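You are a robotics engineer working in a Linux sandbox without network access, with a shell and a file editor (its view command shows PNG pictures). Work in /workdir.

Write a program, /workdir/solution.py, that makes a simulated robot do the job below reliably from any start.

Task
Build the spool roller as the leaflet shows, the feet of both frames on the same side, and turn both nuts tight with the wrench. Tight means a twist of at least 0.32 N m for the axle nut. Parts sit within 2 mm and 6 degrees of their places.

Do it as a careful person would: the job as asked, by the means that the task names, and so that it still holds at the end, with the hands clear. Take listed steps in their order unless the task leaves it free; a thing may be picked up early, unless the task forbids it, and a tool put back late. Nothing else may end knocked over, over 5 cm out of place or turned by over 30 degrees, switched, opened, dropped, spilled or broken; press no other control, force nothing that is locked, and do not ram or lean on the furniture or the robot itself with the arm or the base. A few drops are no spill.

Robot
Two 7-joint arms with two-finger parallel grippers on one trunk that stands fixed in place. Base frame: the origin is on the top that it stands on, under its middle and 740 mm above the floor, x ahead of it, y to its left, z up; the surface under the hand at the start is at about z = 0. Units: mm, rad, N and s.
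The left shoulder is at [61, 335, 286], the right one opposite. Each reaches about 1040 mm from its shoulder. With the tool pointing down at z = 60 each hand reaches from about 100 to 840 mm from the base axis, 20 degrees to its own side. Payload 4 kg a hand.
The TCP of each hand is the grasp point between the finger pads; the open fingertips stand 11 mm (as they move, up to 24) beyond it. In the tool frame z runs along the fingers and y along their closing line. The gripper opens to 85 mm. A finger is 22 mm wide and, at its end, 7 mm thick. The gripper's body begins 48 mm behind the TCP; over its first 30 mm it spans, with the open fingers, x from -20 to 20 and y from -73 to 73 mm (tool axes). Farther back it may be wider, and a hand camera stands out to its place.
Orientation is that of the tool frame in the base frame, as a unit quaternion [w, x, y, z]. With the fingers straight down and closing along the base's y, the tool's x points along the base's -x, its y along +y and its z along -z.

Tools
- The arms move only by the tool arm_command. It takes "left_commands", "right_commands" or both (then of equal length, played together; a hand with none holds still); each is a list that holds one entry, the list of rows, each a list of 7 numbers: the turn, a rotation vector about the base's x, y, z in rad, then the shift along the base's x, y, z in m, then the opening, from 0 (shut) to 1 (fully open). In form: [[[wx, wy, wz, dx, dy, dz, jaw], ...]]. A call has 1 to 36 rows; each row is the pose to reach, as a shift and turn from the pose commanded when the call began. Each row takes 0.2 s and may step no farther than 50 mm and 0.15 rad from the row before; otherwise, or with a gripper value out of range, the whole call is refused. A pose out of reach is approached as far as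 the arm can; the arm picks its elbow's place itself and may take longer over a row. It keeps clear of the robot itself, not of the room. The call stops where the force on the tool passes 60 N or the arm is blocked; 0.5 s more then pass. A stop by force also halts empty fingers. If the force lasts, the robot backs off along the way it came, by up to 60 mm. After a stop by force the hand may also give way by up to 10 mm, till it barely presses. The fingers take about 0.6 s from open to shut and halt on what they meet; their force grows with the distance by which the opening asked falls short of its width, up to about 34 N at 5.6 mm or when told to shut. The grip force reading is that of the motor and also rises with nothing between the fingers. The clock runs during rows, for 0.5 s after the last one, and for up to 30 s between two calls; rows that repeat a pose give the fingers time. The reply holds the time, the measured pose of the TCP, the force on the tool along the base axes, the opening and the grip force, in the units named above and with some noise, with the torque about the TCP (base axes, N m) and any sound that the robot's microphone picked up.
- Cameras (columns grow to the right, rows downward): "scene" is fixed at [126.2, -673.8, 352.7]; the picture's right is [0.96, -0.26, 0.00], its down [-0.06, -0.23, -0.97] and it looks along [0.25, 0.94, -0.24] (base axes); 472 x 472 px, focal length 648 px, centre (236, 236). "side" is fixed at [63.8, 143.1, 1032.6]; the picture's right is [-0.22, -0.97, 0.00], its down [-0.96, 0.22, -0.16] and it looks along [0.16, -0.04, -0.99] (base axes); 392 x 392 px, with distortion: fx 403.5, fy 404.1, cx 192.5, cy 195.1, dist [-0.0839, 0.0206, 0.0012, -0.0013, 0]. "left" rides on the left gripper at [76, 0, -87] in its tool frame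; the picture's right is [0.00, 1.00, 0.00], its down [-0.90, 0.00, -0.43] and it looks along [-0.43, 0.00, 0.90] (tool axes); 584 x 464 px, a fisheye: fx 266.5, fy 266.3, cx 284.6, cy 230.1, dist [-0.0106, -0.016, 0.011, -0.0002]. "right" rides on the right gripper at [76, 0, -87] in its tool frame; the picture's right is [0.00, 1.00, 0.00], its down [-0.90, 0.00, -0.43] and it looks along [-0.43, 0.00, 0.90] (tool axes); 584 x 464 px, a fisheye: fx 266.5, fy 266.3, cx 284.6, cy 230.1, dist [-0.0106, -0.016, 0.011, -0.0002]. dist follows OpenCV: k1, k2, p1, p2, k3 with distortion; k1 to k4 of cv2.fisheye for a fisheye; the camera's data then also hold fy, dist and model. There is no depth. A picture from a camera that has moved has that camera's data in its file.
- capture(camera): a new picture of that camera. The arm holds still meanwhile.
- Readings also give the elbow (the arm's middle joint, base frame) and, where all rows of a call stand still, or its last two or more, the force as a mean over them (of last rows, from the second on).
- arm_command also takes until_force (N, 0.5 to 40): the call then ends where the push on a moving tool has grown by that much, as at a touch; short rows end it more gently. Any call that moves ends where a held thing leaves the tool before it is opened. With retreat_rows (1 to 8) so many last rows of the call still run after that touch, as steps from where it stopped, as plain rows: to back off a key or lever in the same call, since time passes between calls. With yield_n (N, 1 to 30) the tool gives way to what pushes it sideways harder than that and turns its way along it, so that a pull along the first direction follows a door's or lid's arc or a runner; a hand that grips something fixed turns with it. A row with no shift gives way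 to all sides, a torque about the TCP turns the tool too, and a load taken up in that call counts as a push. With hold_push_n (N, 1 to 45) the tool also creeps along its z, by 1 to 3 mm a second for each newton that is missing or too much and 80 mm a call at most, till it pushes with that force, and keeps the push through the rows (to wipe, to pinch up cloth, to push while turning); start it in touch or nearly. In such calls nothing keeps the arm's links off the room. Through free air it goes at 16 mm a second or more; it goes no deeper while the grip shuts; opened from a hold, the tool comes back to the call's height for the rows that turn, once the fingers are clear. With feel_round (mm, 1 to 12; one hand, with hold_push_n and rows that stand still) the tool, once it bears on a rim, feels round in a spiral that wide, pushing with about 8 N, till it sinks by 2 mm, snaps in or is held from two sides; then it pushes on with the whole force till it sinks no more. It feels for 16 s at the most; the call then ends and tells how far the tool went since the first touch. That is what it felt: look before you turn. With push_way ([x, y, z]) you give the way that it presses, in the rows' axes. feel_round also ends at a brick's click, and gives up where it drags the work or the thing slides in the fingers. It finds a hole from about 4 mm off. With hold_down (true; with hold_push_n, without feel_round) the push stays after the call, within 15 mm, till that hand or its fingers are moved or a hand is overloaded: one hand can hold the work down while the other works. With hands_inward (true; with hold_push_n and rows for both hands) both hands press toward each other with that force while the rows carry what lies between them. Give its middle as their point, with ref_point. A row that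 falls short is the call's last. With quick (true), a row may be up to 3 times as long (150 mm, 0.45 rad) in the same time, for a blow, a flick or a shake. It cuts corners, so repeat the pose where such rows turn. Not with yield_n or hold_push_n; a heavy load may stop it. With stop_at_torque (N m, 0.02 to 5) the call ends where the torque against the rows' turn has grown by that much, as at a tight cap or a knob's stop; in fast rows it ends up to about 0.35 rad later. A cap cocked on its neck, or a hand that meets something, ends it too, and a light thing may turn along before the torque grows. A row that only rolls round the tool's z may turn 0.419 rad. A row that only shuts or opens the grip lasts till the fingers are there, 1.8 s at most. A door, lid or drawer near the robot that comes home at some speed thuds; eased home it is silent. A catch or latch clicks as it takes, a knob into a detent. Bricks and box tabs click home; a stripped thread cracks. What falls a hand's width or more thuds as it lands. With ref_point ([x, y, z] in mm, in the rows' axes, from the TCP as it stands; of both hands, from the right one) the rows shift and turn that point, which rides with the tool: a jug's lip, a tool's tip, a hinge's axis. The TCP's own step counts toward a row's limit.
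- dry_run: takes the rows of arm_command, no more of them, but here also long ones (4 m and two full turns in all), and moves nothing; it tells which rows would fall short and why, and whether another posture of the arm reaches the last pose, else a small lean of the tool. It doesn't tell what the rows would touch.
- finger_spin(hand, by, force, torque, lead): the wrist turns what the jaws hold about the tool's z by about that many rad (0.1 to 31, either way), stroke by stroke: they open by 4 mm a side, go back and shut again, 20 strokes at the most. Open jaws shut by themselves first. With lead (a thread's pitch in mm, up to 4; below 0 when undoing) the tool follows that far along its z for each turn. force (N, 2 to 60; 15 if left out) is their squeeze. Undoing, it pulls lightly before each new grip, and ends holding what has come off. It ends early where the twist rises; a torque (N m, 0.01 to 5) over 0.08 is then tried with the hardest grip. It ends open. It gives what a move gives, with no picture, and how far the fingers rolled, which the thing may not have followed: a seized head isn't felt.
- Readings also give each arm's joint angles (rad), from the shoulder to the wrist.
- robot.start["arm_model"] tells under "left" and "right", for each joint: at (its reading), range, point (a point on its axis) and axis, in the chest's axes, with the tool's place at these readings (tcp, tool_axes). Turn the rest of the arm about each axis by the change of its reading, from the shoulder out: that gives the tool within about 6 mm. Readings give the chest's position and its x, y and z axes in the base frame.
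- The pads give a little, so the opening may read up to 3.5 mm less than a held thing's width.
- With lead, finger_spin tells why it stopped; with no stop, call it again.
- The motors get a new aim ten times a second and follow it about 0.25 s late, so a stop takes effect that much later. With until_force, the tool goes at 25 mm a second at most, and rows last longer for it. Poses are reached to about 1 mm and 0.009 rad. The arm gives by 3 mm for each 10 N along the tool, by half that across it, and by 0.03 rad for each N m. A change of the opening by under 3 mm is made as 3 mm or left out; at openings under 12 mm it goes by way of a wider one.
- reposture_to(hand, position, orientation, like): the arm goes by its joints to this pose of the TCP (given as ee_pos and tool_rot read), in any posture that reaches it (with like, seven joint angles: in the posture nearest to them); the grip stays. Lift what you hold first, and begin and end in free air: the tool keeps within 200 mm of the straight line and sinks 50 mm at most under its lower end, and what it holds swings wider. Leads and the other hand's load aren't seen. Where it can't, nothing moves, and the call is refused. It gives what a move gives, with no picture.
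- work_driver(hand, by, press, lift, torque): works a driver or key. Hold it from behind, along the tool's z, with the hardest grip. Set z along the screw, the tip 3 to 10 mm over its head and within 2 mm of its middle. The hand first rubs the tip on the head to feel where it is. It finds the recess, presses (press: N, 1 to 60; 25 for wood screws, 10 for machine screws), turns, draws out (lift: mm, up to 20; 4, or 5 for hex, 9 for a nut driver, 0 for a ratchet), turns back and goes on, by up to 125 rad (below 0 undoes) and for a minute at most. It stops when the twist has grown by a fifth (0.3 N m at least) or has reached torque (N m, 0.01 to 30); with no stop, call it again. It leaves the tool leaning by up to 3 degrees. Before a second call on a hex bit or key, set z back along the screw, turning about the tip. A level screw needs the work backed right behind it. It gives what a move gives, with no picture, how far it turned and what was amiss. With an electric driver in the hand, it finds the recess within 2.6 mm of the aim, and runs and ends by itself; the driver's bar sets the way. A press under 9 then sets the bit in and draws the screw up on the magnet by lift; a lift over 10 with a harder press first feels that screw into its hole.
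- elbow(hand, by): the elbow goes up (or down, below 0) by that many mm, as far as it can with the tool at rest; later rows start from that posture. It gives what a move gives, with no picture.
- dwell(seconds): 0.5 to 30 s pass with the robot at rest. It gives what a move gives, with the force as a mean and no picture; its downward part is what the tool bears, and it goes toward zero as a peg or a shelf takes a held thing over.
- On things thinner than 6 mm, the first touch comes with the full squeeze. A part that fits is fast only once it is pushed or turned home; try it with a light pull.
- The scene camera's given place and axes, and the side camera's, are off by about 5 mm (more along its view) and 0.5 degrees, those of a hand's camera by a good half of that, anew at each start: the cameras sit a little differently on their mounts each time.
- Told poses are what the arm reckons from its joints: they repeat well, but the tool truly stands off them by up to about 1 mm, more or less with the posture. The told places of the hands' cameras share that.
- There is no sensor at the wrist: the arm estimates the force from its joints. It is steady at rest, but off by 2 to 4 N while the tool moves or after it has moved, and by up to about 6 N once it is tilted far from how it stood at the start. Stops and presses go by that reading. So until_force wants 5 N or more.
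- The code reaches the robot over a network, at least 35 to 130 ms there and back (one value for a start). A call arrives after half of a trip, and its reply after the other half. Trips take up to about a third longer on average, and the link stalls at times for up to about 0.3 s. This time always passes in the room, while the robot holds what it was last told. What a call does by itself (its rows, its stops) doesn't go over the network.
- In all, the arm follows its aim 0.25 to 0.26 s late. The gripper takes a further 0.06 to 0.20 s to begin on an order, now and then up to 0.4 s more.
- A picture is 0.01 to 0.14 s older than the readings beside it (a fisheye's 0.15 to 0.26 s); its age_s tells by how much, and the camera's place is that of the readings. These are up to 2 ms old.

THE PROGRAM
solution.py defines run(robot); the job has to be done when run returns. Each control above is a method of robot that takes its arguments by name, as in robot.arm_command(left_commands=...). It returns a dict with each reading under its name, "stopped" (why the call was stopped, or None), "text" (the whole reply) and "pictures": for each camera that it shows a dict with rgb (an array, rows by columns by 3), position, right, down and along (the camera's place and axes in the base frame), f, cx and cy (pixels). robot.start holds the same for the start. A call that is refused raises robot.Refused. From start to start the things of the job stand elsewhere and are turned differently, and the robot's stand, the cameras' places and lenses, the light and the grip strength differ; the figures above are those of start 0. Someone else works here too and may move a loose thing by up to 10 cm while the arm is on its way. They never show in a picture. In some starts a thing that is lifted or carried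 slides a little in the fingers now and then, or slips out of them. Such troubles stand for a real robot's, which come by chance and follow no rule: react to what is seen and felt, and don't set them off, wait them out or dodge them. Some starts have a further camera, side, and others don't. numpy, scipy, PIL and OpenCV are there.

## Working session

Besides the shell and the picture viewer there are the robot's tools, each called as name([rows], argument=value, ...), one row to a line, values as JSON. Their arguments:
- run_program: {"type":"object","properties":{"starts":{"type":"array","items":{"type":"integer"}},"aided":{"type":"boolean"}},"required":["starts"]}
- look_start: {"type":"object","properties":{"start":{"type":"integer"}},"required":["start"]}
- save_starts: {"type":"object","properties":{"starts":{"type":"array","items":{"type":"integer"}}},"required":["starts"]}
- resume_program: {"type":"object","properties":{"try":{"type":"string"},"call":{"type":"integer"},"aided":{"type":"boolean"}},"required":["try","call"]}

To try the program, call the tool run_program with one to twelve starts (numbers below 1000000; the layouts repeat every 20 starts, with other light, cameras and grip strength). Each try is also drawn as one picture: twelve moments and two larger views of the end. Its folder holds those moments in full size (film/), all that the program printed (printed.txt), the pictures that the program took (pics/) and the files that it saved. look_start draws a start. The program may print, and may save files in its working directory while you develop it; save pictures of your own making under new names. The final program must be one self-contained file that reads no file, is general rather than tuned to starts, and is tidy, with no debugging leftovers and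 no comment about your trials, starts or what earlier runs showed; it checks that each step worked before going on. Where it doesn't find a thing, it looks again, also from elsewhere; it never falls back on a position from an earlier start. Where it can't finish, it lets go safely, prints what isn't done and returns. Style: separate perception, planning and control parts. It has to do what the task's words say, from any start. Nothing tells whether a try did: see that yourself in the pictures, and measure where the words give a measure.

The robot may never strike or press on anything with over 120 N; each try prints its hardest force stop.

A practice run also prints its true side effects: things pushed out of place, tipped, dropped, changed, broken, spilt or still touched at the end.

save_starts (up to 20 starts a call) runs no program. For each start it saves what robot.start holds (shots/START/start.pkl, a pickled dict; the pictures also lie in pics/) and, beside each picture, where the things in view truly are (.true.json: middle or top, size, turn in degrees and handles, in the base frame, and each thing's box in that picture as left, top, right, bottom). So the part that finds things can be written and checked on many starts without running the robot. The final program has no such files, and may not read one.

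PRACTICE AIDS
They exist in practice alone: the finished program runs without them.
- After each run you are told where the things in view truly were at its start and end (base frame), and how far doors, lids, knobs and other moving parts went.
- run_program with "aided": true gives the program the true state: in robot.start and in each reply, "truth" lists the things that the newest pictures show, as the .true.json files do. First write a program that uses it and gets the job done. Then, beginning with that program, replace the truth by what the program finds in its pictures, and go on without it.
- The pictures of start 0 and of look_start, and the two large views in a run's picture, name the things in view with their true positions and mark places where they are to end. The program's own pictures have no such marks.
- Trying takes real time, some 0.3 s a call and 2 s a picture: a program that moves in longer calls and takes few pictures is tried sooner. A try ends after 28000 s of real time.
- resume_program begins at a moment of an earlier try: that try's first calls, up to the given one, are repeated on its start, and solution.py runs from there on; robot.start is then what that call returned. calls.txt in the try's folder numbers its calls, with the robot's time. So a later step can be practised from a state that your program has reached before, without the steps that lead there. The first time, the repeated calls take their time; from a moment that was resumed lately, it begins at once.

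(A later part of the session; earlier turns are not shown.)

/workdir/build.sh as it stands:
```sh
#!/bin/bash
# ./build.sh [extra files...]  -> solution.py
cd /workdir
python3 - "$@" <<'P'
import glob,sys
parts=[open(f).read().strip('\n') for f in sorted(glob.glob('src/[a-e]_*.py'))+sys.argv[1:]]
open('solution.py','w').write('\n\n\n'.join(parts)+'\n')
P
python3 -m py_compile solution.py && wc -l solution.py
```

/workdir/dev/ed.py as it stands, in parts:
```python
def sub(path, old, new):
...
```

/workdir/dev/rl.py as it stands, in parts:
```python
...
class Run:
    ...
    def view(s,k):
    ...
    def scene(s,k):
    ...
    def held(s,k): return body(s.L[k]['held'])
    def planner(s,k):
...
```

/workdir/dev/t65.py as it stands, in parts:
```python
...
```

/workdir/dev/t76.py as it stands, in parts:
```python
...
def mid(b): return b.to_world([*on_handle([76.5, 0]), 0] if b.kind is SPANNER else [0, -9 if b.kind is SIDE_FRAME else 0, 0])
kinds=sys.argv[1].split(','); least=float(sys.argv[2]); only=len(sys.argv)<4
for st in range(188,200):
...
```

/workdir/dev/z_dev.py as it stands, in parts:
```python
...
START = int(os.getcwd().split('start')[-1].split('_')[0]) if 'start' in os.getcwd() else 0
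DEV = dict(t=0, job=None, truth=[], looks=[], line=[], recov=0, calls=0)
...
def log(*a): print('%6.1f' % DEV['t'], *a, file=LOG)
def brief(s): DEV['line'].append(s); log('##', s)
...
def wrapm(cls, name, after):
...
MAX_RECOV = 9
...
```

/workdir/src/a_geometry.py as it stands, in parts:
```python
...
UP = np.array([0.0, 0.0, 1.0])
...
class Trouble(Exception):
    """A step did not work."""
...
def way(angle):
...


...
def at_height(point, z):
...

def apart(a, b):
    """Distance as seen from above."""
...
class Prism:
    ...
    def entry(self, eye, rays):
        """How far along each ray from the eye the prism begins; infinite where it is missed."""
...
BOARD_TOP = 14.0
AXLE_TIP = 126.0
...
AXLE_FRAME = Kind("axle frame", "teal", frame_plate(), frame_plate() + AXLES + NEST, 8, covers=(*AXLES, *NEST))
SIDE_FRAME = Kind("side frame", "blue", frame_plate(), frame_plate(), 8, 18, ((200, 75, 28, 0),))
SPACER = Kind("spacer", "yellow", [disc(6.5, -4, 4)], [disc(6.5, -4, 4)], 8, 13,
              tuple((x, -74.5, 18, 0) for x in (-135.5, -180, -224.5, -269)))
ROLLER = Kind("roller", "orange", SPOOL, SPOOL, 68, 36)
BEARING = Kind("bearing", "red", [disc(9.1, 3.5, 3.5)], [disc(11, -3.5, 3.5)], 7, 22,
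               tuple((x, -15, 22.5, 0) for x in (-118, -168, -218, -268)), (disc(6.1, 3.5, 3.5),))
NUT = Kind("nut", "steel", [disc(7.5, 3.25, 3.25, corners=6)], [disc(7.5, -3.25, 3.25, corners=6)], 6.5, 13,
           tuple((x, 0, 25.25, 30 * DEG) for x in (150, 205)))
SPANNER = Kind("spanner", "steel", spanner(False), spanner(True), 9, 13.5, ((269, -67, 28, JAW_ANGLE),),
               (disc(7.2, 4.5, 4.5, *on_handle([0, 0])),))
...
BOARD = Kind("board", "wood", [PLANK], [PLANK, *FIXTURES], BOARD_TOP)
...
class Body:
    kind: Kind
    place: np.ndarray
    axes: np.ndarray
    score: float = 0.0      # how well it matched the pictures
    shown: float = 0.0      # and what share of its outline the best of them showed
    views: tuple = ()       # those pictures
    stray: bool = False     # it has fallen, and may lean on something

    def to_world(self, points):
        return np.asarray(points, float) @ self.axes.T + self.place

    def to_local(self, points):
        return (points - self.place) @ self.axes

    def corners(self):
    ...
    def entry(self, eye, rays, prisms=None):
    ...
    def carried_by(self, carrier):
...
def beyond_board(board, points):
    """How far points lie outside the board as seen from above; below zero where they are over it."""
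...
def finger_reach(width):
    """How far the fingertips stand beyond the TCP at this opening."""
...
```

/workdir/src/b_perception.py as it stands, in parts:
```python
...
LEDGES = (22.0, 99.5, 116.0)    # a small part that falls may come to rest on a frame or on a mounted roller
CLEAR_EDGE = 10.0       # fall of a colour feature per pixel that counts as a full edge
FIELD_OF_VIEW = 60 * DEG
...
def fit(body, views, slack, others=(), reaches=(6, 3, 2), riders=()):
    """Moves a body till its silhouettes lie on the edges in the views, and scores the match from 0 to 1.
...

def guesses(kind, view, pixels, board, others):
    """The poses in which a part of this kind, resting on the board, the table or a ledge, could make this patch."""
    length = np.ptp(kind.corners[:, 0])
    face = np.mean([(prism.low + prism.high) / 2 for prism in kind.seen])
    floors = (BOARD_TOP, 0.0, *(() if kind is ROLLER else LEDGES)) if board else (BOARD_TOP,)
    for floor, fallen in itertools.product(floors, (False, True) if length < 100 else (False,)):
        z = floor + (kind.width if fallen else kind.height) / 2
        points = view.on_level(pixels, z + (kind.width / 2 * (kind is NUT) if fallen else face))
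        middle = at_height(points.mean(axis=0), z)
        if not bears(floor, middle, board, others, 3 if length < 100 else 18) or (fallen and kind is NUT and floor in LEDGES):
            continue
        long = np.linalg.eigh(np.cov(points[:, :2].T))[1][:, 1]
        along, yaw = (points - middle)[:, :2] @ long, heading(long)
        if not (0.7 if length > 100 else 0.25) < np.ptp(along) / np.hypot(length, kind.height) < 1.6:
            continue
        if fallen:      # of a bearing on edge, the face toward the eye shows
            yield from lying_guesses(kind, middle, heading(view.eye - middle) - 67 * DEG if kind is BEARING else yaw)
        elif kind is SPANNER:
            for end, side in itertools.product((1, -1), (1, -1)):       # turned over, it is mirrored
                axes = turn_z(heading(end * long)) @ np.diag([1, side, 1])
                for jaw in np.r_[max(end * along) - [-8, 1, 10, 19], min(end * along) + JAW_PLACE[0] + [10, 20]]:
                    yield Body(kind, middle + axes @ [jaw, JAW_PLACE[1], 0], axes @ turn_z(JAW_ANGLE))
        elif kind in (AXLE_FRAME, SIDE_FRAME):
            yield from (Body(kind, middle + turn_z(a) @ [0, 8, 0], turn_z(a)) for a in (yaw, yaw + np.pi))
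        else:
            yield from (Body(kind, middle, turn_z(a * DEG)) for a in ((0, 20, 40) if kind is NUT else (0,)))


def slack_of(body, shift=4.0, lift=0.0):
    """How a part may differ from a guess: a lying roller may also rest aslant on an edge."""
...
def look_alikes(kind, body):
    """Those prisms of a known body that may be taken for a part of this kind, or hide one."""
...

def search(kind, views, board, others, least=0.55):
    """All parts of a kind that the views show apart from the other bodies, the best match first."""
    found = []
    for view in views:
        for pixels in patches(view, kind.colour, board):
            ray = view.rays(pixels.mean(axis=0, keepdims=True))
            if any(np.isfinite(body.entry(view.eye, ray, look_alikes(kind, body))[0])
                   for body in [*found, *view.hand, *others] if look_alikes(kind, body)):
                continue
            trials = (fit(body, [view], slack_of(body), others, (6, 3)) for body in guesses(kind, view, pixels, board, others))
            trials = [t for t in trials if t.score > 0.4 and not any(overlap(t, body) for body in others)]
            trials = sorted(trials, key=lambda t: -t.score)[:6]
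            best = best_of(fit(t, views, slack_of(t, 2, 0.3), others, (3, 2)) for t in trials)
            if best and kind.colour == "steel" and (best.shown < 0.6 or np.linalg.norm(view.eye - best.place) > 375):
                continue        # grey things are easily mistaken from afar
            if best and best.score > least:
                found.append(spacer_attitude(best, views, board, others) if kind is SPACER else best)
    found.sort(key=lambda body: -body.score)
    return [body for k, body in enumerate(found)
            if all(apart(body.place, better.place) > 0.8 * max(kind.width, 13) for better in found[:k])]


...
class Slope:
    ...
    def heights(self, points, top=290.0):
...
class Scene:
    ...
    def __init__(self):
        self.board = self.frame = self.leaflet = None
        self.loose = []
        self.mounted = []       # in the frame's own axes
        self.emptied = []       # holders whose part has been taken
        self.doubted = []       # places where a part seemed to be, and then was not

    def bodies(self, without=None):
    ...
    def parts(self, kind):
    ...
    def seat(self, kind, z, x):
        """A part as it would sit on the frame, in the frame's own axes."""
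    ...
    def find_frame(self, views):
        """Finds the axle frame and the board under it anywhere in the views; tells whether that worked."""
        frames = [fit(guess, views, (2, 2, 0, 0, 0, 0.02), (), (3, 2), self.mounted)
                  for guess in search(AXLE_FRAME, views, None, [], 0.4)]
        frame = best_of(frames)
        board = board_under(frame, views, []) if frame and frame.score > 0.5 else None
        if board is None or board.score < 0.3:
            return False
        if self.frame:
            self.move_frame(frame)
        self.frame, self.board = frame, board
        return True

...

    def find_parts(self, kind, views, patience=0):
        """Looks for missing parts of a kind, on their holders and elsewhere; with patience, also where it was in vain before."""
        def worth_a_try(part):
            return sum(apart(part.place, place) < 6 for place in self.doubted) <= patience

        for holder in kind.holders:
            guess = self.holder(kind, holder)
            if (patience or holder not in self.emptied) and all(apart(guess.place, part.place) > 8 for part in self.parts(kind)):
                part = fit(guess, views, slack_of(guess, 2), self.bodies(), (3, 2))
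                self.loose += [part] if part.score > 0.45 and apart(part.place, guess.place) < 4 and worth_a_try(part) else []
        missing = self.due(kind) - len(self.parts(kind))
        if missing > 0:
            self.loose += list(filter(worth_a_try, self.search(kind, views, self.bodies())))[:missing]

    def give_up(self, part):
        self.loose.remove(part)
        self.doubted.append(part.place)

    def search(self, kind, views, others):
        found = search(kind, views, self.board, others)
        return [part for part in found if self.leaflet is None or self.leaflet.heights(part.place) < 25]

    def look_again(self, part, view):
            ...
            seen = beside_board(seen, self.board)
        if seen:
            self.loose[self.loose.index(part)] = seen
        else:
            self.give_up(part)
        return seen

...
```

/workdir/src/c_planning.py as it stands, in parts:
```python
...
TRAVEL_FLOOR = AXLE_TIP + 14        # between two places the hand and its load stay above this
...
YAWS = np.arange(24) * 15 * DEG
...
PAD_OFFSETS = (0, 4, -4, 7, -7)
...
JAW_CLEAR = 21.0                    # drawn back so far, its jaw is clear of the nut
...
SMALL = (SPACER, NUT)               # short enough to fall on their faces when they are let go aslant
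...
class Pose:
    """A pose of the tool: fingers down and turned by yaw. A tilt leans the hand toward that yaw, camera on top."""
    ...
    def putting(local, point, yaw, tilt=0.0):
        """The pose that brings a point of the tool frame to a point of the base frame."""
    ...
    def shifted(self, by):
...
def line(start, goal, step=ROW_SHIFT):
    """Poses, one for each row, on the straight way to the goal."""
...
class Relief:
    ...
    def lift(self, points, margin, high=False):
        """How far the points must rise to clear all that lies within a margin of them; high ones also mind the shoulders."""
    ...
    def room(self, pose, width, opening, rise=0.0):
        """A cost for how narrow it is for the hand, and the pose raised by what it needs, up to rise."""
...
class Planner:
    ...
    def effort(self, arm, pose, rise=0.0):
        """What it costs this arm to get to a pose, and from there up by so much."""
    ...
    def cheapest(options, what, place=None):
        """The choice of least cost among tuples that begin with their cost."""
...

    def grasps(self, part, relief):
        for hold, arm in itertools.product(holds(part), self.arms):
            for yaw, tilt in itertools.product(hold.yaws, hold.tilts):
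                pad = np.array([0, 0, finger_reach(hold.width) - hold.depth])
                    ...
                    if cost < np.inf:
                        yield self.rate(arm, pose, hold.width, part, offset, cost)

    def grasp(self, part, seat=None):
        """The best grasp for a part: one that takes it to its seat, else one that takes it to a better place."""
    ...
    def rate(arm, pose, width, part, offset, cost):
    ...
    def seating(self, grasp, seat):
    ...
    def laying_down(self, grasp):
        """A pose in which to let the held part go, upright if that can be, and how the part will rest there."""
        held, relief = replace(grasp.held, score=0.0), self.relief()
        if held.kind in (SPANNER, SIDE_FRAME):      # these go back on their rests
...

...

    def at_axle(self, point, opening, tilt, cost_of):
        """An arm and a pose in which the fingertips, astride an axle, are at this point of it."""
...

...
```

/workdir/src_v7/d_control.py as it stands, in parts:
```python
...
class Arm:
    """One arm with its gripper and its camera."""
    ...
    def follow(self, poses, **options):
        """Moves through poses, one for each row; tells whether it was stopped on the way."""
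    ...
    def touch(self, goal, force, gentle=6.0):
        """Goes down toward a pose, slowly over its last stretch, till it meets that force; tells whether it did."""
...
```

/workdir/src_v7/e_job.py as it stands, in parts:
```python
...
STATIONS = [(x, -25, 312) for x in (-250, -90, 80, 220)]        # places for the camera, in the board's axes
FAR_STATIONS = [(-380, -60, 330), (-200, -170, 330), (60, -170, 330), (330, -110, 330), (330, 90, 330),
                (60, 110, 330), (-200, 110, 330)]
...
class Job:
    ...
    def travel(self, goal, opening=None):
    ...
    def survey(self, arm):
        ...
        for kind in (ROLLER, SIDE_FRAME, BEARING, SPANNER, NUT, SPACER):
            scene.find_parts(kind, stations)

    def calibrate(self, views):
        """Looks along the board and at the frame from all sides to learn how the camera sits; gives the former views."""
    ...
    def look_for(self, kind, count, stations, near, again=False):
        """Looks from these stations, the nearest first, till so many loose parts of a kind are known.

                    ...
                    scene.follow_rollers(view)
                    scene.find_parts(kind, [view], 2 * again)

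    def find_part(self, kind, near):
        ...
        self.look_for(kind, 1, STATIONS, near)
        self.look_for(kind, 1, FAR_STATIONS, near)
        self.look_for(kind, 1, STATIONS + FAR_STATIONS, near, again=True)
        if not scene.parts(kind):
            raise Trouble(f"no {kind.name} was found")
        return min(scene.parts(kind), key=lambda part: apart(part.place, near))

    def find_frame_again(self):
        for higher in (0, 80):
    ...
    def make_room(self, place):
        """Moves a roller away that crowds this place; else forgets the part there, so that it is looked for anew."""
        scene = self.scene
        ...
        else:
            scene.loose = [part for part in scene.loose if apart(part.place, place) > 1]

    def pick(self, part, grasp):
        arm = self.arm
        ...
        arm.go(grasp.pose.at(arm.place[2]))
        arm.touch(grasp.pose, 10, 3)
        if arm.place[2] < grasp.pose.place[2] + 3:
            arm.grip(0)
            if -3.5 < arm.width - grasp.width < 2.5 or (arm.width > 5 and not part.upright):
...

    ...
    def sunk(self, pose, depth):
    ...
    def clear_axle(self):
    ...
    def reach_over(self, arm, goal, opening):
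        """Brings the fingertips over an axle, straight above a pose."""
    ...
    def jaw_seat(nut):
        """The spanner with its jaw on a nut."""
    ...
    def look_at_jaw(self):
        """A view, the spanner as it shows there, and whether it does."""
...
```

```bash
cd /workdir/dev; cat > /tmp/e1.py <<'E'
from ed import *
# patient search
sub('b','''def guesses(kind, view, pixels, board, others):''','''def guesses(kind, view, pixels, board, others, patient):''')
sub('b','''    for floor, fallen in itertools.product(floors, (False, True) if length < 100 else (False,)):
''','''    may_fall = kind in (SPACER, ROLLER, NUT) or (kind is BEARING and patient)
    for floor, fallen in itertools.product(floors, (False, True) if may_fall else (False,)):
''')
sub('b','''def search(kind, views, board, others, least=0.55):
    """All parts of a kind that the views show apart from the other bodies, the best match first."""
    found = []
''','''def search(kind, views, board, others, patient=False):
    """All parts of a kind that the views show apart from the other bodies, the best match first."""
    found, least = [], LEAST_MATCH.get(kind, (0.55, 0.45))[patient]
''')
sub('b','''            trials = (fit(body, [view], slack_of(body), others, (6, 3)) for body in guesses(kind, view, pixels, board, others))
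            trials = [t for t in trials if t.score > 0.4 and not''','''            trials = (fit(body, [view], slack_of(body), others, (6, 3))
                      for body in guesses(kind, view, pixels, board, others, patient))
            trials = [t for t in trials if t.score > min(0.4, least) and not''')
sub('b','''search(AXLE_FRAME, views, None, [], 0.4)]''','''search(AXLE_FRAME, views, None, [])]''')
sub('b','''CLEAR_EDGE = 10.0 ''','''LEAST_MATCH = {AXLE_FRAME: (0.4, 0.4), BEARING: (0.55, 0.25), NUT: (0.55, 0.5), SPANNER: (0.5, 0.4)}     # at first, and with patience
CLEAR_EDGE = 10.0 ''')
sub('b','''        self.doubted = []       # places where a part seemed to be, and then was not''','''        self.doubted = []       # parts that seemed to be there, and then were not or could not be taken''')
sub('b','''            return sum(apart(part.place, place) < 6 for place in self.doubted) <= patience''','''            return sum(apart(part.place, other.place) < 6 for other in self.doubted) <= 2 * patient''')
sub('b','''    def find_parts(self, kind, views, patience=0):''','''    def find_parts(self, kind, views, patient=False):''')
sub('b','''(patience or holder not in''','''(patient or holder not in''')
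sub('b','''self.search(kind, views, self.bodies())))[:missing]''','''self.search(kind, views, self.bodies(), patient)))[:missing]''')
sub('b','''        self.doubted.append(part.place)''','''        self.doubted.append(part)''')
sub('b','''    def search(self, kind, views, others):
        found = search(kind, views, self.board, others)
        return [part for part in found if self.leaflet is None or self.leaflet.heights(part.place) < 25]''','''    def search(self, kind, views, others, patient=False):
        return [replace(part, stray=True) for part in search(kind, views, self.board, others, patient)
                if self.leaflet is None or self.leaflet.heights(part.place) < 25]''')
sub('b','''        if seen:
            self.loose[self.loose.index(part)] = seen''','''        if seen:
            seen.stray = part.stray or apart(seen.place, part.place) > 25
            self.loose[self.loose.index(part)] = seen''')
sub('a','''    stray: bool = False     # it has fallen, and may lean on something''','''    stray: bool = False     # it has fallen or was moved, and may lean on something''')
sub('e','''scene.find_parts(kind, [view], 2 * again)''','''scene.find_parts(kind, [view], again)''')
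sub('e','''            scene.find_parts(kind, stations)
''','''            scene.find_parts(kind, stations)
        scene.loose = [replace(part, stray=False) for part in scene.loose]
''')
# planning
sub('c','''    def grasps(self, part, relief):
''','''    def grasps(self, part, relief):
        may_lean = part.stray and (part.kind in (SIDE_FRAME, SPANNER) or relief.lift(part.corners(), 3) > 1)
''')
sub('c','''                        yield self.rate(arm, pose, hold.width, part, offset, cost)''','''                        grasp = self.rate(arm, pose, hold.width, part, offset, cost)
                        yield replace(grasp, direct=False) if may_lean else grasp''')
sub('c','''replace(grasp.held, score=0.0), self.relief()''','''replace(grasp.held, score=0.0, stray=False), self.relief()''')
sub('c','''    def at_axle(self, point''','''    def raking(self, part):
        """An arm, a pose with its shut fingertips on a part, and the shift that drags that part into the open."""
        relief, corners = self.relief(), part.corners()

        def hindrance(shift):
            rises = (relief.lift(corners + share * shift, margin) for share, margin in ((0.4, 1), (0.7, 6), (1, 12)))
            return sum(max(rise, 0) for rise in rises) + 5 * (abs(beyond_board(self.scene.board, part.place + shift)) < 25)

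        shift, options = min((RAKE * way(yaw) for yaw in YAWS), key=hindrance), []
        for arm, yaw, offset in itertools.product(self.arms, YAWS, (*PAD_OFFSETS, 10, -10)):
            pose = Pose.putting([offset, 0, finger_reach(0)], at_height(part.place, corners[:, 2].max()), yaw)
            cost = self.effort(arm, pose, TRAVEL_FLOOR - BOARD_TOP) + 0.1 * abs(offset)
            if cost < np.inf:
                options.append((cost + sum(relief.room(pose.shifted(s * shift), 0, 0, 2)[0] for s in (0, 0.5, 1)), arm, pose))
        return *self.cheapest(options, f"drag the {part.kind.name} into the open"), shift

    def at_axle(self, point''')
sub('c','''SAG = {''','''RAKE = 32.0                         # a part that has fallen badly is dragged so far
SAG = {''')
# job
sub('e','''        self.look_for(kind, 1, FAR_STATIONS, near)
''','''        self.look_for(kind, 1, FAR_STATIONS, near)
        for part in scene.doubted[::-1]:
            if part.kind is kind and part.stray and kind in (*SMALL, BEARING) and part.place[2] < 40 and not scene.parts(kind):
                part.stray = False
                with contextlib.suppress(NoRoom):
                    self.look_for(kind, int(self.rake(part)), STATIONS, part.place)
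''')
sub('e','''    def pick(self, part, grasp):''','''    def rake(self, part):
        """Drags a part that may stand on edge, lean or lie in a corner into the open; tells whether it was felt there."""
        arm, pose, shift = self.planner.raking(part)
        self.reach_over(arm, pose, 0)
        felt = arm.touch(pose.shifted(-4 * UP), 6, 24)
        if felt:
            start = arm.pose.shifted(-1.2 * UP)
            arm.follow(line(start, start.shifted(shift), 3), until_force=12)
        self.clear_axle()
        return felt

    def pick(self, part, grasp):''')
sub('e','''        """Moves a roller away that crowds this place; else forgets the part there, so that it is looked for anew."""''','''        """Moves a roller away that crowds this place; else gives up the part there, so that it is looked for anew."""''')
sub('e','''            scene.loose = [part for part in scene.loose if apart(part.place, place) > 1]''','''            for part in [part for part in scene.loose if apart(part.place, place) <= 1]:
                scene.give_up(part)''')
E
python3 /tmp/e1.py && cd .. && ./build.sh dev/z_dev.py; cat dev/rl.py | head -60; grep -h -B12 "missed the spanner" runs/021_*/log.txt | grep -E "pick|look_again|missed" | cut -c1-220 | head -50
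```

```text
Traceback (most recent call last):
  File "/tmp/e1.py", line 1, in <module>
    from ed import *
ModuleNotFoundError: No module named 'ed'
cat: dev/rl.py: No such file or directory
grep: runs/021_*/log.txt: No such file or directory
```

```bash
cd /workdir/dev; export PYTHONPATH=/workdir/dev; python3 /tmp/e1.py; cd ..; ./build.sh dev/z_dev.py; cat dev/rl.py | head -60; grep -h -B12 "missed the spanner" runs/021_*/log.txt | grep -E "pick|look_again|missed" | cut -c1-220 | head -50
```

```text
2359 solution.py
"""reload looks of a real run"""
from ds import *
S=globals(); src(S,'a-e')
KINDS={k.name:k for k in (AXLE_FRAME,SIDE_FRAME,SPACER,ROLLER,BEARING,NUT,SPANNER,BOARD)}
def body(s): return s and Body(KINDS[s[0]],s[1].copy(),s[2].copy(),s[3])
class Run:
    def __init__(s,name):
        s.d='/workdir/runs/'+name; s.L=pickle.load(open(s.d+'/looks.pkl','rb')); s.st=int(name.split('start')[1])
        fs=sorted(glob.glob(s.d+'/pics/*.png'),key=lambda f:int(os.path.basename(f).split('_')[0])); s.fs=[f for f in fs if not os.path.basename(f).startswith('000_')]
    def view(s,k):
        l=s.L[k]; m=Mount.__new__(Mount); m.__dict__.update(l['mount'])
        return View(dict(l['pic'],rgb=cv2.imread(s.fs[k])[...,::-1].copy()),l['tcp'],l['w'],m)
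    def scene(s,k):
        l=s.L[k]; sc=Scene(); sc.frame,sc.board=body(l['frame']),body(l['board']); sc.loose=[body(b) for b in l['loose']]; sc.mounted=[body(b) for b in l['mounted']]
        sc.leaflet=l['leaflet'] and Slope(**l['leaflet']); return sc
    def held(s,k): return body(s.L[k]['held'])
    def planner(s,k):
        st=pickle.load(open(f'/workdir/shots/{s.st%20}/start.pkl','rb'))
        class R: start=st
        arms=[Arm(R,h) for h in('right','left')]
        for a in arms: a.calibrated=True; a.roll=np.pi; a.resting=a.side!=s.L[k]['side']
        return Planner(s.scene(k),arms)
    def truth(s,k,name): return [t for t in s.L[k]['truth'] if name in t['name']]
 568.2 look_again spanner [ 333.64 -188.16   18.55] up s0.56 truth-est [-1.38  2.29  6.45] tilt 6 moved 1.2
 569.9 l go<pick<take<run [ 286.3 -222.3  120.5] y-146.4 t0.1 r281 d [-0.  -0.5 -0.1] F [0.6 0.8 0.2] T [-0.09  0.14  0.04] w 22.8 q 1.2 0.8 0.0   W727
 574.1 l touch<pick<take<run [ 286.2 -222.2   42.9] y-146.4 t0.3 r280 d [-0.1 -0.4  3.2] F [-0.8  1.3  5.8] T [ 0.1  -0.15  0.14] w 22.4 q 1.2 0.9 0.0   W735
 574.1 ## [the fingers missed the spanner]
 574.1 PRINT Trying again: the fingers missed the spanner.
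 626.5 look_again spanner [644.   -33.08  18.57] up s0.55 truth-est [-1.86 -1.46 -1.57] tilt 0 moved 1.1
 628.2 r go<pick<take<run [641.8 -91.  120.5] y-94.0 t0.0 r229 d [-0.1  0.1  0.2] F [ 0.4 -0.7  1.1] T [ 0.23 -0.09 -0.04] w 23.5 q 0.2 1.0 -0.5   W806
 632.3 r touch<pick<take<run [642.  -91.2  39.9] y-94.0 t0.0 r227 d [ 0.1 -0.1  0.2] F [ 1.4 -0.8  0.5] T [ 0.26  0.18 -0.02] w 23.5 q 0.2 1.1 -0.5   W809
 633.5 r nudge<grip<pick<take [642.6 -90.6  42.6] y-94.0 t0.1 r227 d [0.7 0.5 2.9] F [0.4 0.8 3.9] T [-0.11 -0.06  0.01] w 0.0 q 0.2 1.1 -0.5   W812
 634.6 r nudge<grip<release<pick [643.  -90.8  42.9] y-94.0 t0.3 r227 d [1.1 0.3 3.2] F [1.1 0.1 4.4] T [-0.04 -0.12  0.  ] w 8.2 q 0.2 1.1 -0.5   W815
 634.6 ## [the fingers missed the spanner]
 634.6 PRINT Trying again: the fingers missed the spanner.
```

```bash
cd /workdir/dev; export PYTHONPATH=/workdir/dev; cat > /tmp/e2.py <<'E'
from ed import *
sub('e','''        arm.touch(grasp.pose, 10, 3)
        if arm.place[2] < grasp.pose.place[2] + 3:
''','''        deeper = 2.5 * (part.kind is SPANNER and part.stray)        # its thin handle is taken right down at the board
        arm.touch(grasp.pose.shifted(-deeper * UP), 10, 3 + deeper)
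        if arm.place[2] < grasp.pose.place[2] + (8 if part.stray and not grasp.direct else 3):
''')
E
python3 /tmp/e2.py; sed -i 's/least=float(sys.argv\[2\])/least=bool(int(sys.argv[2]))/' t76.py; (python3 t76.py bear 1 > /tmp/o1.txt; python3 t76.py nut 0 all >> /tmp/o1.txt) & python3 t65.py b > /tmp/o2.txt; wait; cat /tmp/o1.txt; cut -c1-200 /tmp/o2.txt
```

```text
Traceback (most recent call last):
Traceback (most recent call last):
  File "/workdir/dev/t76.py", line 1, in <module>
    from t74 import *
  File "/workdir/dev/t74.py", line 1, in <module>
    from rl import *
  File "/workdir/dev/rl.py", line 2, in <module>
    from ds import *
  File "/workdir/dev/ds.py", line 1, in <module>
    import json,glob,pickle,sys,os,numpy as np,cv2
ModuleNotFoundError: No module named 'cv2'
  File "/workdir/dev/t65.py", line 1, in <module>
    from rl import *
  File "/workdir/dev/rl.py", line 2, in <module>
    from ds import *
  File "/workdir/dev/ds.py", line 1, in <module>
    import json,glob,pickle,sys,os,numpy as np,cv2
ModuleNotFoundError: No module named 'cv2'
Traceback (most recent call last):
  File "/workdir/dev/t76.py", line 1, in <module>
    from t74 import *
  File "/workdir/dev/t74.py", line 1, in <module>
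    from rl import *
  File "/workdir/dev/rl.py", line 2, in <module>
    from ds import *
  File "/workdir/dev/ds.py", line 1, in <module>
    import json,glob,pickle,sys,os,numpy as np,cv2
ModuleNotFoundError: No module named 'cv2'
```

```bash
cd /workdir/dev; (python3 t76.py bear 1 > /tmp/o1.txt; python3 t76.py nut 0 all >> /tmp/o1.txt) & timeout 500 python3 t65.py b > /tmp/o2.txt; wait; cat /tmp/o1.txt; cut -c1-200 /tmp/o2.txt
```

```text
189 bear [ 33 116  11] t60 16:  17:  18:  19:  20:X0.65e,0.39/1,-7 0.4s
190 bear [20  7 25] t7 38:  39:  40:  41:0.66/1,+1  42:0.90/12,+0e 0.5s
191 bear [30 61 18] t0 18:0.89/1,-0  19:0.96/0,-1  20:0.88/0,-0  21:0.85/0,-0  22:0.80/0,-0 0.4s
193 bear [-116  -15   24] t22 12:  13:0.52/5,+1e  14:  15:  16: 0.3s
194 bear [-118  -16   23] t0 39:  40:  41:  42:  43: 0.4s
196 bear [36  5 35] t175 43:0.80/2,-9  44:  45:0.81/2,-9  46:0.84/6,-9  47:0.80/2,-9 0.5s
197 bear [19 20 21] t24 12:0.79/2,-4  13:0.84/2,-4  14:0.94/4,+4e  15:0.64/3,-4,X0.62 0.5s
197 bear [42  3 33] t90 20:X0.64e  21:X0.58e,X0.48e  22:  23:0.34/7,-0e  24:X0.65e,X0.59e,X0.58e 0.5s
198 bear [57 85 18] t0 45:0.84/2,-0  46:0.95/1,-1  47:0.84/2,-0  48:0.74/2,-0  49:0.77/2,-0 0.5s
188 nut [125  16  17] t180 38:0.98/1,+0  39:0.99/1,+0 0.7s
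188 nut [-47  54  17] t180 40:0.98/1,+0  41:0.99/1,+0  42:X0.98 0.4s
188 nut [-39  32  17] t180 43:0.99/0,+0  44:0.98/0,+0,X0.60e  45: 0.5s
189 nut [115  66  17] t180 36:0.97/1,+0  37:0.95/1,+0 0.7s
189 nut [115  66  17] t180 38:0.98/1,+0  39:0.89/1,+0  40:0.93/1,+0 0.8s
189 nut [115  66  17] t180 41:0.98/1,+0  42:0.90/0,+0  43:0.98/1,+0  44:  45:0.98/1,+0 0.7s
190 nut [-16 -29  21] t38 54:X0.77e,X0.57  55:  56:  57:  58: 0.7s
190 nut [-16 -29  21] t38 59:0.82/3,-0e,X0.64e,X0.59e  60:X0.61,0.61/2,-0e  61:  62:  63:0.62/4,-0e,X0.60,X0.60 0.8s
191 nut [-105   23   17] t0 37:0.97/1,+0  38:0.98/1,+0 0.6s
191 nut [-99  24  17] t0 39:0.98/0,+0  40:0.98/0,+0  41:0.97/0,+0 0.5s
191 nut [-128   13   17] t0 42:0.99/0,+0  43:0.98/1,+0 0.5s
192 nut [136   3  17] t0 47:0.94/1,+0  48:X0.65e  49:0.94/1,+0  50:  51:0.96/1,+0 0.5s
193 nut [24 26 17] t0 32:X0.59  33:0.97/1,+0  34:0.99/0,+0,X0.63  35:0.98/1,+0  36:X0.95 0.5s
193 nut [-101   46   17] t0 37:0.98/1,+0  38:0.97/1,+0  39:0.95/9,+0 0.6s
193 nut [-72  21  17] t0 40:X0.58  41:  42:X0.63  43:  44:0.98/1,+0 0.6s
194 nut [-5  4 25] t0 89:  90:  91:X0.66e  92:X0.62e,X0.60e,X0.59e  93:X0.56e 0.6s
195 nut [-77 -57  17] t0 22:0.88/0,+0  23:0.86/1,+0 0.5s
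195 nut [-52 -13  25] t0 24:  25:  26:  27:  28: 0.5s
196 nut [229 252   7] t90 54:X0.57  55:X0.59  56:X0.59 0.6s
197 nut [157  -8  21] t131 34:  35:  36:  37:  38: 0.6s
197 nut [157  -8  21] t131 41:X0.99  42:X0.97  43:X0.98  44:  45:X0.99 0.7s
197 nut [157  -8  21] t131 51:X0.95  52:X0.99  53:X0.98  54:X0.98  55: 0.6s
198 nut [179 -56  21] t90 59:0.94/2,-0e  60:0.94/2,-0e  61:0.95/2,-0e 0.5s
199 nut [145  32  17] t180 21:  22:0.99/1,+0  23:0.94/1,+0,X0.75  24:X0.98,X0.75e 0.7s
199 nut [-23  36  17] t0 25:0.98/1,+0  26: 0.6s
199 nut [-24  37  17] t0 27:0.97/1,+0  28:0.96/1,+0 0.6s
176 28 look_from<calibrat  [(array([240.8, 213.4,  20.5]), 'edge55', 0.72), (array([124.2, 223.4,   6.5]), 'edge54', 0.71)]
182 27 take<fetch<attempt  [(array([ 363.2, -324.3,   20.5]), 'edge153', 0.6)]
183 36 take<fetch<attempt  [(array([151.6,  72.1,  20.5]), 'edge0', 0.58)]
183 41 look_from<inspect<  [(array([229.3, 122. ,  25.2]), 'up', 0.56)]
184 47 look_from<calibrat  [(array([292.2, 164.8,  20.5]), 'edge143', 0.93), (array([292.2, 117.5,  20.5]), 'edge71', 0.9), (array([292. ,  73.2,  17.2]), 'up', 0.72), (array([292.2,  21.9,  20.5]), '
184 48 look_from<calibrat  [(array([291.7,  60.9,  20.5]), 'edge169', 0.96)]
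184 49 look_from<calibrat  [(array([ 253. , -320.3,   20.5]), 'edge3', 0.91)]
186 27 look_from<calibrat  [(array([243. ,  72. ,  20.5]), 'edge128', 0.55)]
186 28 look_from<calibrat  [(array([242.9,  18.3,  20.5]), 'edge179', 0.92)]
188 27 take<fetch<attempt  [(array([282.3, 359.1,  20.5]), 'edge16', 0.56)]
197 39 take<fetch<attempt  [(array([ 454.5, -124.7,    6.5]), 'edge84', 0.55)]
199 33 look_from<inspect<  [(array([271.9, 118.7,  17.2]), 'up', 0.82)]
199 35 look_from<look_for  [(array([271.6, 118.2,  17.2]), 'up', 0.83)]
```

```bash
cd /workdir/dev; cat > e3.py <<'E'
from ed import *
sub('b','NUT: (0.55, 0.5)','NUT: (0.68, 0.5)')
sub('b','''            if any(np.isfinite(body.entry(view.eye, ray, look_alikes(kind, body))[0])
                   for body in [*found, *view.hand, *others] if look_alikes(kind, body)):''','''            if any(np.isfinite(body.entry(view.eye, ray, look_alikes(kind, body))[0])
                   for body in [*found, *view.hand, *others] if look_alikes(kind, body) and not (patient and body.kind is BOARD)):''')
E
python3 e3.py; rm e3.py; sed -i 's/\[:5\]:/[:9]:/' t76.py; python3 t76.py nut 1 > /tmp/o1.txt & python3 t76.py span,side 0 > /tmp/o2.txt; wait; cat /tmp/o1.txt /tmp/o2.txt
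```

```text
188 nut [-39  32  17] t180 43:0.99/0,+0  44:0.98/0,+0,X0.75e,X0.64e  45:X0.77e,X0.74e,X0.52e 1.1s
189 nut [115  66  17] t180 38:0.98/1,+0,X0.94e  39:0.89/1,+0  40:0.93/1,+0 0.9s
189 nut [115  66  17] t180 41:0.98/1,+0,X0.95e  42:0.90/0,+0,X0.71e  43:0.98/1,+0  44:  45:0.98/1,+0,X0.84e  46:  47:  48:X0.96e  49: 0.8s
190 nut [-16 -29  21] t38 54:X0.83e,X0.77e,X0.57  55:X0.70e  56:X0.89e,X0.55  57:X0.78e,X0.68e,X0.65e  58: 1.0s
190 nut [-16 -29  21] t38 59:0.82/3,-0e,X0.64e,X0.59e  60:X0.81e,X0.75e,X0.61  61:  62:  63:X0.81e,0.62/4,-0e,X0.60  64:X0.87e  65:  66:  67: 1.0s
192 nut [136   3  17] t0 47:0.94/1,+0,X0.93e  48:X0.65e,X0.55  49:0.94/1,+0,X0.90e  50:0.53/8,+3e  51:0.96/1,+0,X0.90e  52:0.94/1,+0,X0.92e  53:X0.72e  54:  55:X0.54e 0.7s
193 nut [24 26 17] t0 32:X0.59  33:0.97/1,+0  34:0.99/0,+0,X0.63,X0.52e  35:0.98/1,+0  36:X0.95 0.7s
193 nut [-72  21  17] t0 40:X0.58  41:X0.51  42:X0.63,X0.50e  43:  44:0.98/1,+0  45:  46:  47:  48: 0.7s
194 nut [-5  4 25] t0 89:X0.88e  90:X0.93e  91:X0.66e  92:X0.62e,X0.60e,X0.59e  93:X0.56e,X0.55e  94:X0.60e,X0.57e  95:X0.67e,X0.54e  96:X0.95e  97:X0.86e 0.8s
195 nut [-52 -13  25] t0 24:X0.74e  25:X0.92e  26:  27:  28:X0.96e  29:X0.76e  30:  31:  32: 0.6s
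196 nut [229 252   7] t90 54:X0.57  55:X0.59  56:X0.59 0.8s
197 nut [157  -8  21] t131 34:X0.93e,X0.92e  35:  36:X0.87e  37:  38:X0.90e  39:  40: 0.9s
197 nut [157  -8  21] t131 51:X0.95,X0.93e,X0.91e  52:X0.99,X0.85e  53:X0.98,X0.81e  54:X0.98,X0.90e  55:X0.85e,X0.81e,X0.65e  56:X0.99,X0.77e,X0.62e 1.0s
198 nut [179 -56  21] t90 59:0.94/2,-0e,X0.93e  60:0.94/2,-0e,X0.94e  61:0.95/2,-0e,X0.92e 0.8s
188 side [205 119  14] t154 12:0.58/4,-10  13:0.59/4,-10  14:0.58/4,-10 0.2s
189 side [-17  48  18] t180 55:0.93/1,+0  56:0.89/1,+1  57:0.89/1,+0  58:0.89/1,+0  59:0.90/1,+0  60:0.90/1,+0 0.1s
189 span [138 -33  25] t6 62:0.62/3,-6  63:0.57/3,-6  64:0.64/5,-6  65:0.57/2,-6  69:0.59/8,-6  70:  71:  73: 1.2s
190 side [17 36 23] t176 12:0.78/2,-5  13:0.74/3,-5  14:0.68/4,+3  15:0.82/6,-5 0.2s
190 span [119 -19  22] t2 25:0.71/2,-4  26:0.77/1,-4  29:0.74/3,-4  30:0.54/4,-4  31:  32:  34: 1.4s
191 side [105  16  26] t169 45:0.61/2,-8  46:  47: 0.1s
191 span [ 99 -63  17] t0 59:0.56/2,+2  60:0.55/2,+1  61:X0.58  62:X0.55 0.9s
191 span [131 -19  21] t18 63:0.77/2,-2  64:0.68/1,-2  68:0.69/2,-3  69:  70:0.54/2,-3  72: 1.1s
192 span [127 -12  18] t179 25:0.76/1,+0  26:0.67/1,+1  29:0.83/2,+1  30:0.54/2,+1  31:  32:  34: 1.2s
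194 side [200 124  12] t158 12:0.57/2,+6  13:0.60/6,-8  14:0.60/6,-8  15:0.59/7,-8 0.2s
194 span [122 -18  22] t3 25:  26:0.62/1,-4  30:0.66/2,-4  31:  32:  34: 1.3s
195 span [177 -53  27] t7 47:  48:  51:  52:0.52/3,-9  54: 0.6s
196 side [50 29 24] t6 14:0.88/1,+2  15:0.76/1,+2  16:  17:0.74/1,+2 0.1s
196 span [131  26  24] t6 27:0.56/2,-5  28:  31:0.58/2,-5  32:  33:  34:  36: 1.3s
198 side [32 -2 26] t0 14:  15:0.94/2,+0  16:  17:  18:  19:  20:0.85/3,+0  21:0.94/3,-0  22: 0.1s
199 span [144 -12  22] t20 46:0.58/3,-4  47:0.60/4,-4  51:0.61/1,-3  52:  53:  55: 1.1s
```

```bash
cd /workdir/dev; cat > e3.py <<'E'
from ed import *
sub('b',''' and not (patient and body.kind is BOARD)):''','''):''')
E
python3 e3.py; rm e3.py; cd ..; ./build.sh dev/z_dev.py; cd dev; (python3 mock.py 16 9 | cut -c1-600 > /tmp/o1.txt 2>&1) & CHAOS=1 timeout 550 python3 mock.py 5 3 2>&1| cut -c1-900 > /tmp/o2.txt; wait; cat /tmp/o1.txt /tmp/o2.txt
```

```text
2360 solution.py
== layout 16
The spool roller is built and both nuts are tight.
   r:spac h-0.1 r:spac h0.2 r:bear h91.7 r:bear h91.4 l:roll h0.7 l:roll h0.7 l:bear/-8 h28.8 r:bear h29.1 r:spac/-8 r:spac/-24 r:side h1.0 l:nut l:nut l:span
   t 1113 calls 550 pics 106 cpu 89 [[26, 34, 65, 96, 104, 112, 120], [26, 34, 65, 96, 104, 112, 120]] {0: np.float64(1.0), 1: np.float64(1.0)}
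== layout 9
The spool roller is built and both nuts are tight.
   r:spac h0.1 r:spac h0.3 r:bear h91.5 r:bear h91.6 r:roll h0.4 r:roll h0.3 r:bear h28.9 r:bear h29.1 r:spac r:spac* r:spac* r:spac r:side h0.6 l:nut l:nut l:span
   t 1145 calls 567 pics 107 cpu 93 [[26, 34, 65, 96, 104, 112, 120], [26, 34, 65, 96, 104, 112, 120]] {0: np.float64(1.0), 1: np.float64(1.0)}
== layout 5
   ~ moved spacer
   ~ moved bearing
   ~ moved nut
   !! hits board Pose(place=array([ 305.28, -140.01,   46.9 ]), yaw=np.float64(-2.088816058154079), tilt=np.float64(-0.00023468628621610925)) t 484
Trying again: the fingers missed the nut.
   ~ slip nut
Trying again: the nut slipped out of the fingers.
The spool roller is built and both nuts are tight.
   r:spac h0.3 r:spac h0.3 r:bear h91.2 r:bear h91.2 r:roll* r:roll*/48 r:roll h0.8 r:roll h0.6 r:bear h28.7 r:bear h29.1 r:spac r:spac/-8 r:side h0.5 r:nut r:nut l:nut l:nut l:span
   t 1205 calls 603 pics 115 cpu 107 [[26, 34, 65, 96, 104, 112, 120], [26, 34, 65, 96, 104, 112, 120]] {0: np.float64(1.0), 1: np.float64(1.0)}
== layout 3
   ~ slip roller
Trying again: the roller slipped out of the fingers.
   ~ slip roller
Trying again: the roller slipped out of the fingers.
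   ~ slip roller
Trying again: the roller slipped out of the fingers.
   ~ slip roller
Trying again: the roller slipped out of the fingers.
   ~ moved bearing
   !! hits board Pose(place=array([240.09, 327.98,  44.17]), yaw=np.float64(-1.5710310684152644), tilt=np.float64(-0.0004031869440447646)) t 486
Trying again: the fingers missed the bearing.
   ~ slip bearing
Trying again: the bearing slipped out of the fingers.
   ~ moved spacer
The spool roller is built and both nuts are tight.
   r:spac h0.2 r:spac h-0.1 r:bear h91.5 r:bear h91.2 r:roll h- h- h- r:roll h0.3 r:roll* r:roll*/48 r:roll h- h- h- r:roll h- h- h- r:roll h- h- h- r:roll h0.3 r:bear h28.6 r:bear r:bear/-8 h- h- h- r:bear h28.7 r:spac r:spac r:side h0.6 r:nut l:nut l:span
   t 1343 calls 676 pics 138 cpu 115 [[26, 34, 65, 96, 104, 112, 120], [26, 34, 65, 96, 104, 112, 120]] {0: np.float64(1.0), 1: np.float64(1.0)}
```

```bash
cd /workdir; for s in 188 193 197; do awk '/## \|/{k=$3} / W[0-9]+$/{ if(k!=p){printf "%s t%d %s; ", k,$1,$NF; p=k}; last=$NF; t=$1} END{print "end",t,last}' runs/017_start$s/log.txt; done; ls -la --time-style=full-iso runs/017_start*/log.txt | awk '{print $7,$9}'; ls -la --time-style=full-iso runs/021_start*/log.txt | awk '{print $7,$9}'
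```

```text
|rspac t64 W109; |rbear t119 W209; |rroll t237 W500; |rroll*/-30 t277 W573; |rroll t307 W615; |rbear t349 W692; |rspac/8 t439 W1004; |rside t511 W1197; |rnut t537 W1278; |lspan t1061 W3611; end 1228.2 W5133
|rspac t69 W112; |rspac/-8 t100 W169; |rbear t130 W226; |rroll t293 W586; |rbear t371 W752; |rspac t462 W1032; |rside t534 W1196; |lnut t607 W1327; |lspan t1036 W3923; end 1201.8 W5754
|rspac t61 W100; |rbear t119 W209; |rroll t244 W532; |rbear t321 W688; |rspac t413 W1055; |rside t482 W1233; |rnut t509 W1308; |lspan t975 W3435; end 1129.8 W4656
01:52:44.374461260 runs/017_start188/log.txt
01:59:59.430363261 runs/017_start189/log.txt
01:55:39.310739992 runs/017_start190/log.txt
01:45:25.481721236 runs/017_start191/log.txt
02:03:54.195506557 runs/017_start192/log.txt
02:03:44.845755227 runs/017_start193/log.txt
01:51:49.635005868 runs/017_start194/log.txt
01:57:58.238092812 runs/017_start195/log.txt
02:03:55.277755549 runs/017_start196/log.txt
01:45:29.193721350 runs/017_start197/log.txt
01:56:39.009464995 runs/017_start198/log.txt
01:26:39.385686418 runs/017_start199/log.txt
03:37:58.865930043 runs/021_start188/log.txt
03:42:17.624659378 runs/021_start189/log.txt
03:43:27.559560560 runs/021_start190/log.txt
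03:40:45.798968333 runs/021_start191/log.txt
03:38:54.077931750 runs/021_start192/log.txt
03:41:48.355772792 runs/021_start193/log.txt
03:41:49.709937180 runs/021_start194/log.txt
03:37:52.841929856 runs/021_start195/log.txt
03:39:25.821932731 runs/021_start196/log.txt
03:42:06.950896635 runs/021_start197/log.txt
03:39:11.293932282 runs/021_start198/log.txt
03:38:47.861931558 runs/021_start199/log.txt
```

```bash
cd /workdir; cat > dev/y8.py <<'E'
# ---- drops injected into the real flow (nuts are not run down)
WALL = 72 * 60; MAX_RECOV = 45
RNG = np.random.default_rng(START + 11)
PLAN = {}
def _plan():
    early = [('spacer', 26.0), ('bearing', 33.5), ('roller', 65.0)][START % 3]
    PLAN[(*early, RNG.choice([-50., 50.]))] = 1
    for k in (('bearing', 96.5), ('spacer', 104.0)): PLAN[(*k, RNG.choice([-50., 50.]))] = 1
    PLAN['side frame', 112.0, 0.0] = 1
    for x in (-50., 50.): PLAN['nut', 119.25, x] = 2
_plan()
class Dropper:
    def __init__(s, r, arm): s.r, s.arm = r, arm
    def __getattr__(s, n): return getattr(s.r, n)
    def arm_command(s, **k):
        key = s.arm.side + '_commands'; rows = k[key][0]
        if not (DEV.get('inject') and s.arm.held and len(k) == 1 and len(rows) >= 5): return s.r.arm_command(**k)
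        top = max(r[5] for r in rows)
        i = int(RNG.choice([j for j in range(1, len(rows) - 1) if rows[j][5] > min(top, rows[-1][5]) - 0.05]))
        rows = [list(r) for r in rows[:i + 3]]
        for r in rows[i:]: r[6] = min(s.arm.width + 14, 85) / 85
        rows += [rows[-1][:6] + [rows[-1][6]], rows[-1][:6] + [0.0]]
        DEV['inject'] = False; DEV['fired'] = True
        reply = s.r.arm_command(**{key: [rows[:36]]}); reply['stopped'] = 'injected'
        log('DROPPED', s.arm.held.kind.name, reply[s.arm.side + '_ee_pos']); brief('\n DROP-' + s.arm.held.kind.name[:4]); DEV['lost'] = s.arm.held.kind
        return reply
_ai = Arm.__init__
def _ai2(s, robot, side): _ai(s, robot, side); s.robot = Dropper(robot, s)
Arm.__init__ = _ai2
_hover = Job.hover
def _hv(s, seat):
    key = (seat.kind.name, float(round(seat.place[2] + 18, 2)), float(seat.place[0]))
    DEV['inject'], DEV['fired'] = PLAN.get(key, 0) > 0, False
    try: return _hover(s, seat)
    finally:
        DEV['inject'] = False
        if DEV['fired']: PLAN[key] -= 1
Job.hover = _hv
_sh = Job.send_home
Job.send_home = lambda s, seat, h: None if seat.kind is NUT else _sh(s, seat, h)
PLAN['span'] = 2
def _tg(s, seat):
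    on = s.planner.seating(s.grasp, s.jaw_seat(seat).carried_by(s.scene.frame)); approach = s.grasp.held.carried_by(on).yaw
    DEV['inject'], DEV['fired'] = PLAN['span'] > 0, False
    try: s.travel(s.sunk(on.shifted(-JAW_CLEAR * way(approach)), AXLE_TIP - TRAVEL_FLOOR - SAG[SPANNER]))
    finally:
        DEV['inject'] = False; PLAN['span'] -= DEV['fired']
    view, jaw, shown = s.look_at_jaw()
    brief('JAW%s' % np.round(s.arm.held.place - s.grasp.held.place, 1))
    if not shown or np.linalg.norm(s.arm.held.place - s.grasp.held.place) > 4.5: raise Trouble('the spanner has moved in the fingers')
    s.tight.append(seat)
Job.tighten = _tg
_mount = Job.mount
def _m(s, seat):
    try: _mount(s, seat)
    except Trouble as e:
        brief('LOST<%s>' % e)
        if seat.kind is not NUT: raise
        s.scene.mounted.append(seat)
Job.mount = _m
wrapm(Job, 'rake', lambda s, r, p: brief('RAKE%d' % r))
_run2 = run
def run(robot):
    _run2(robot); raise SystemError('test harness, not the job')
E
./build.sh dev/z_dev.py dev/y8.py; cp -r src src_v8; sed -n 1,200p dev/mock.py | grep -n "solution\|src(" 
```

```text
2426 solution.py
4:S=globals(); src(S,'a-e'); DRIFT=0
```

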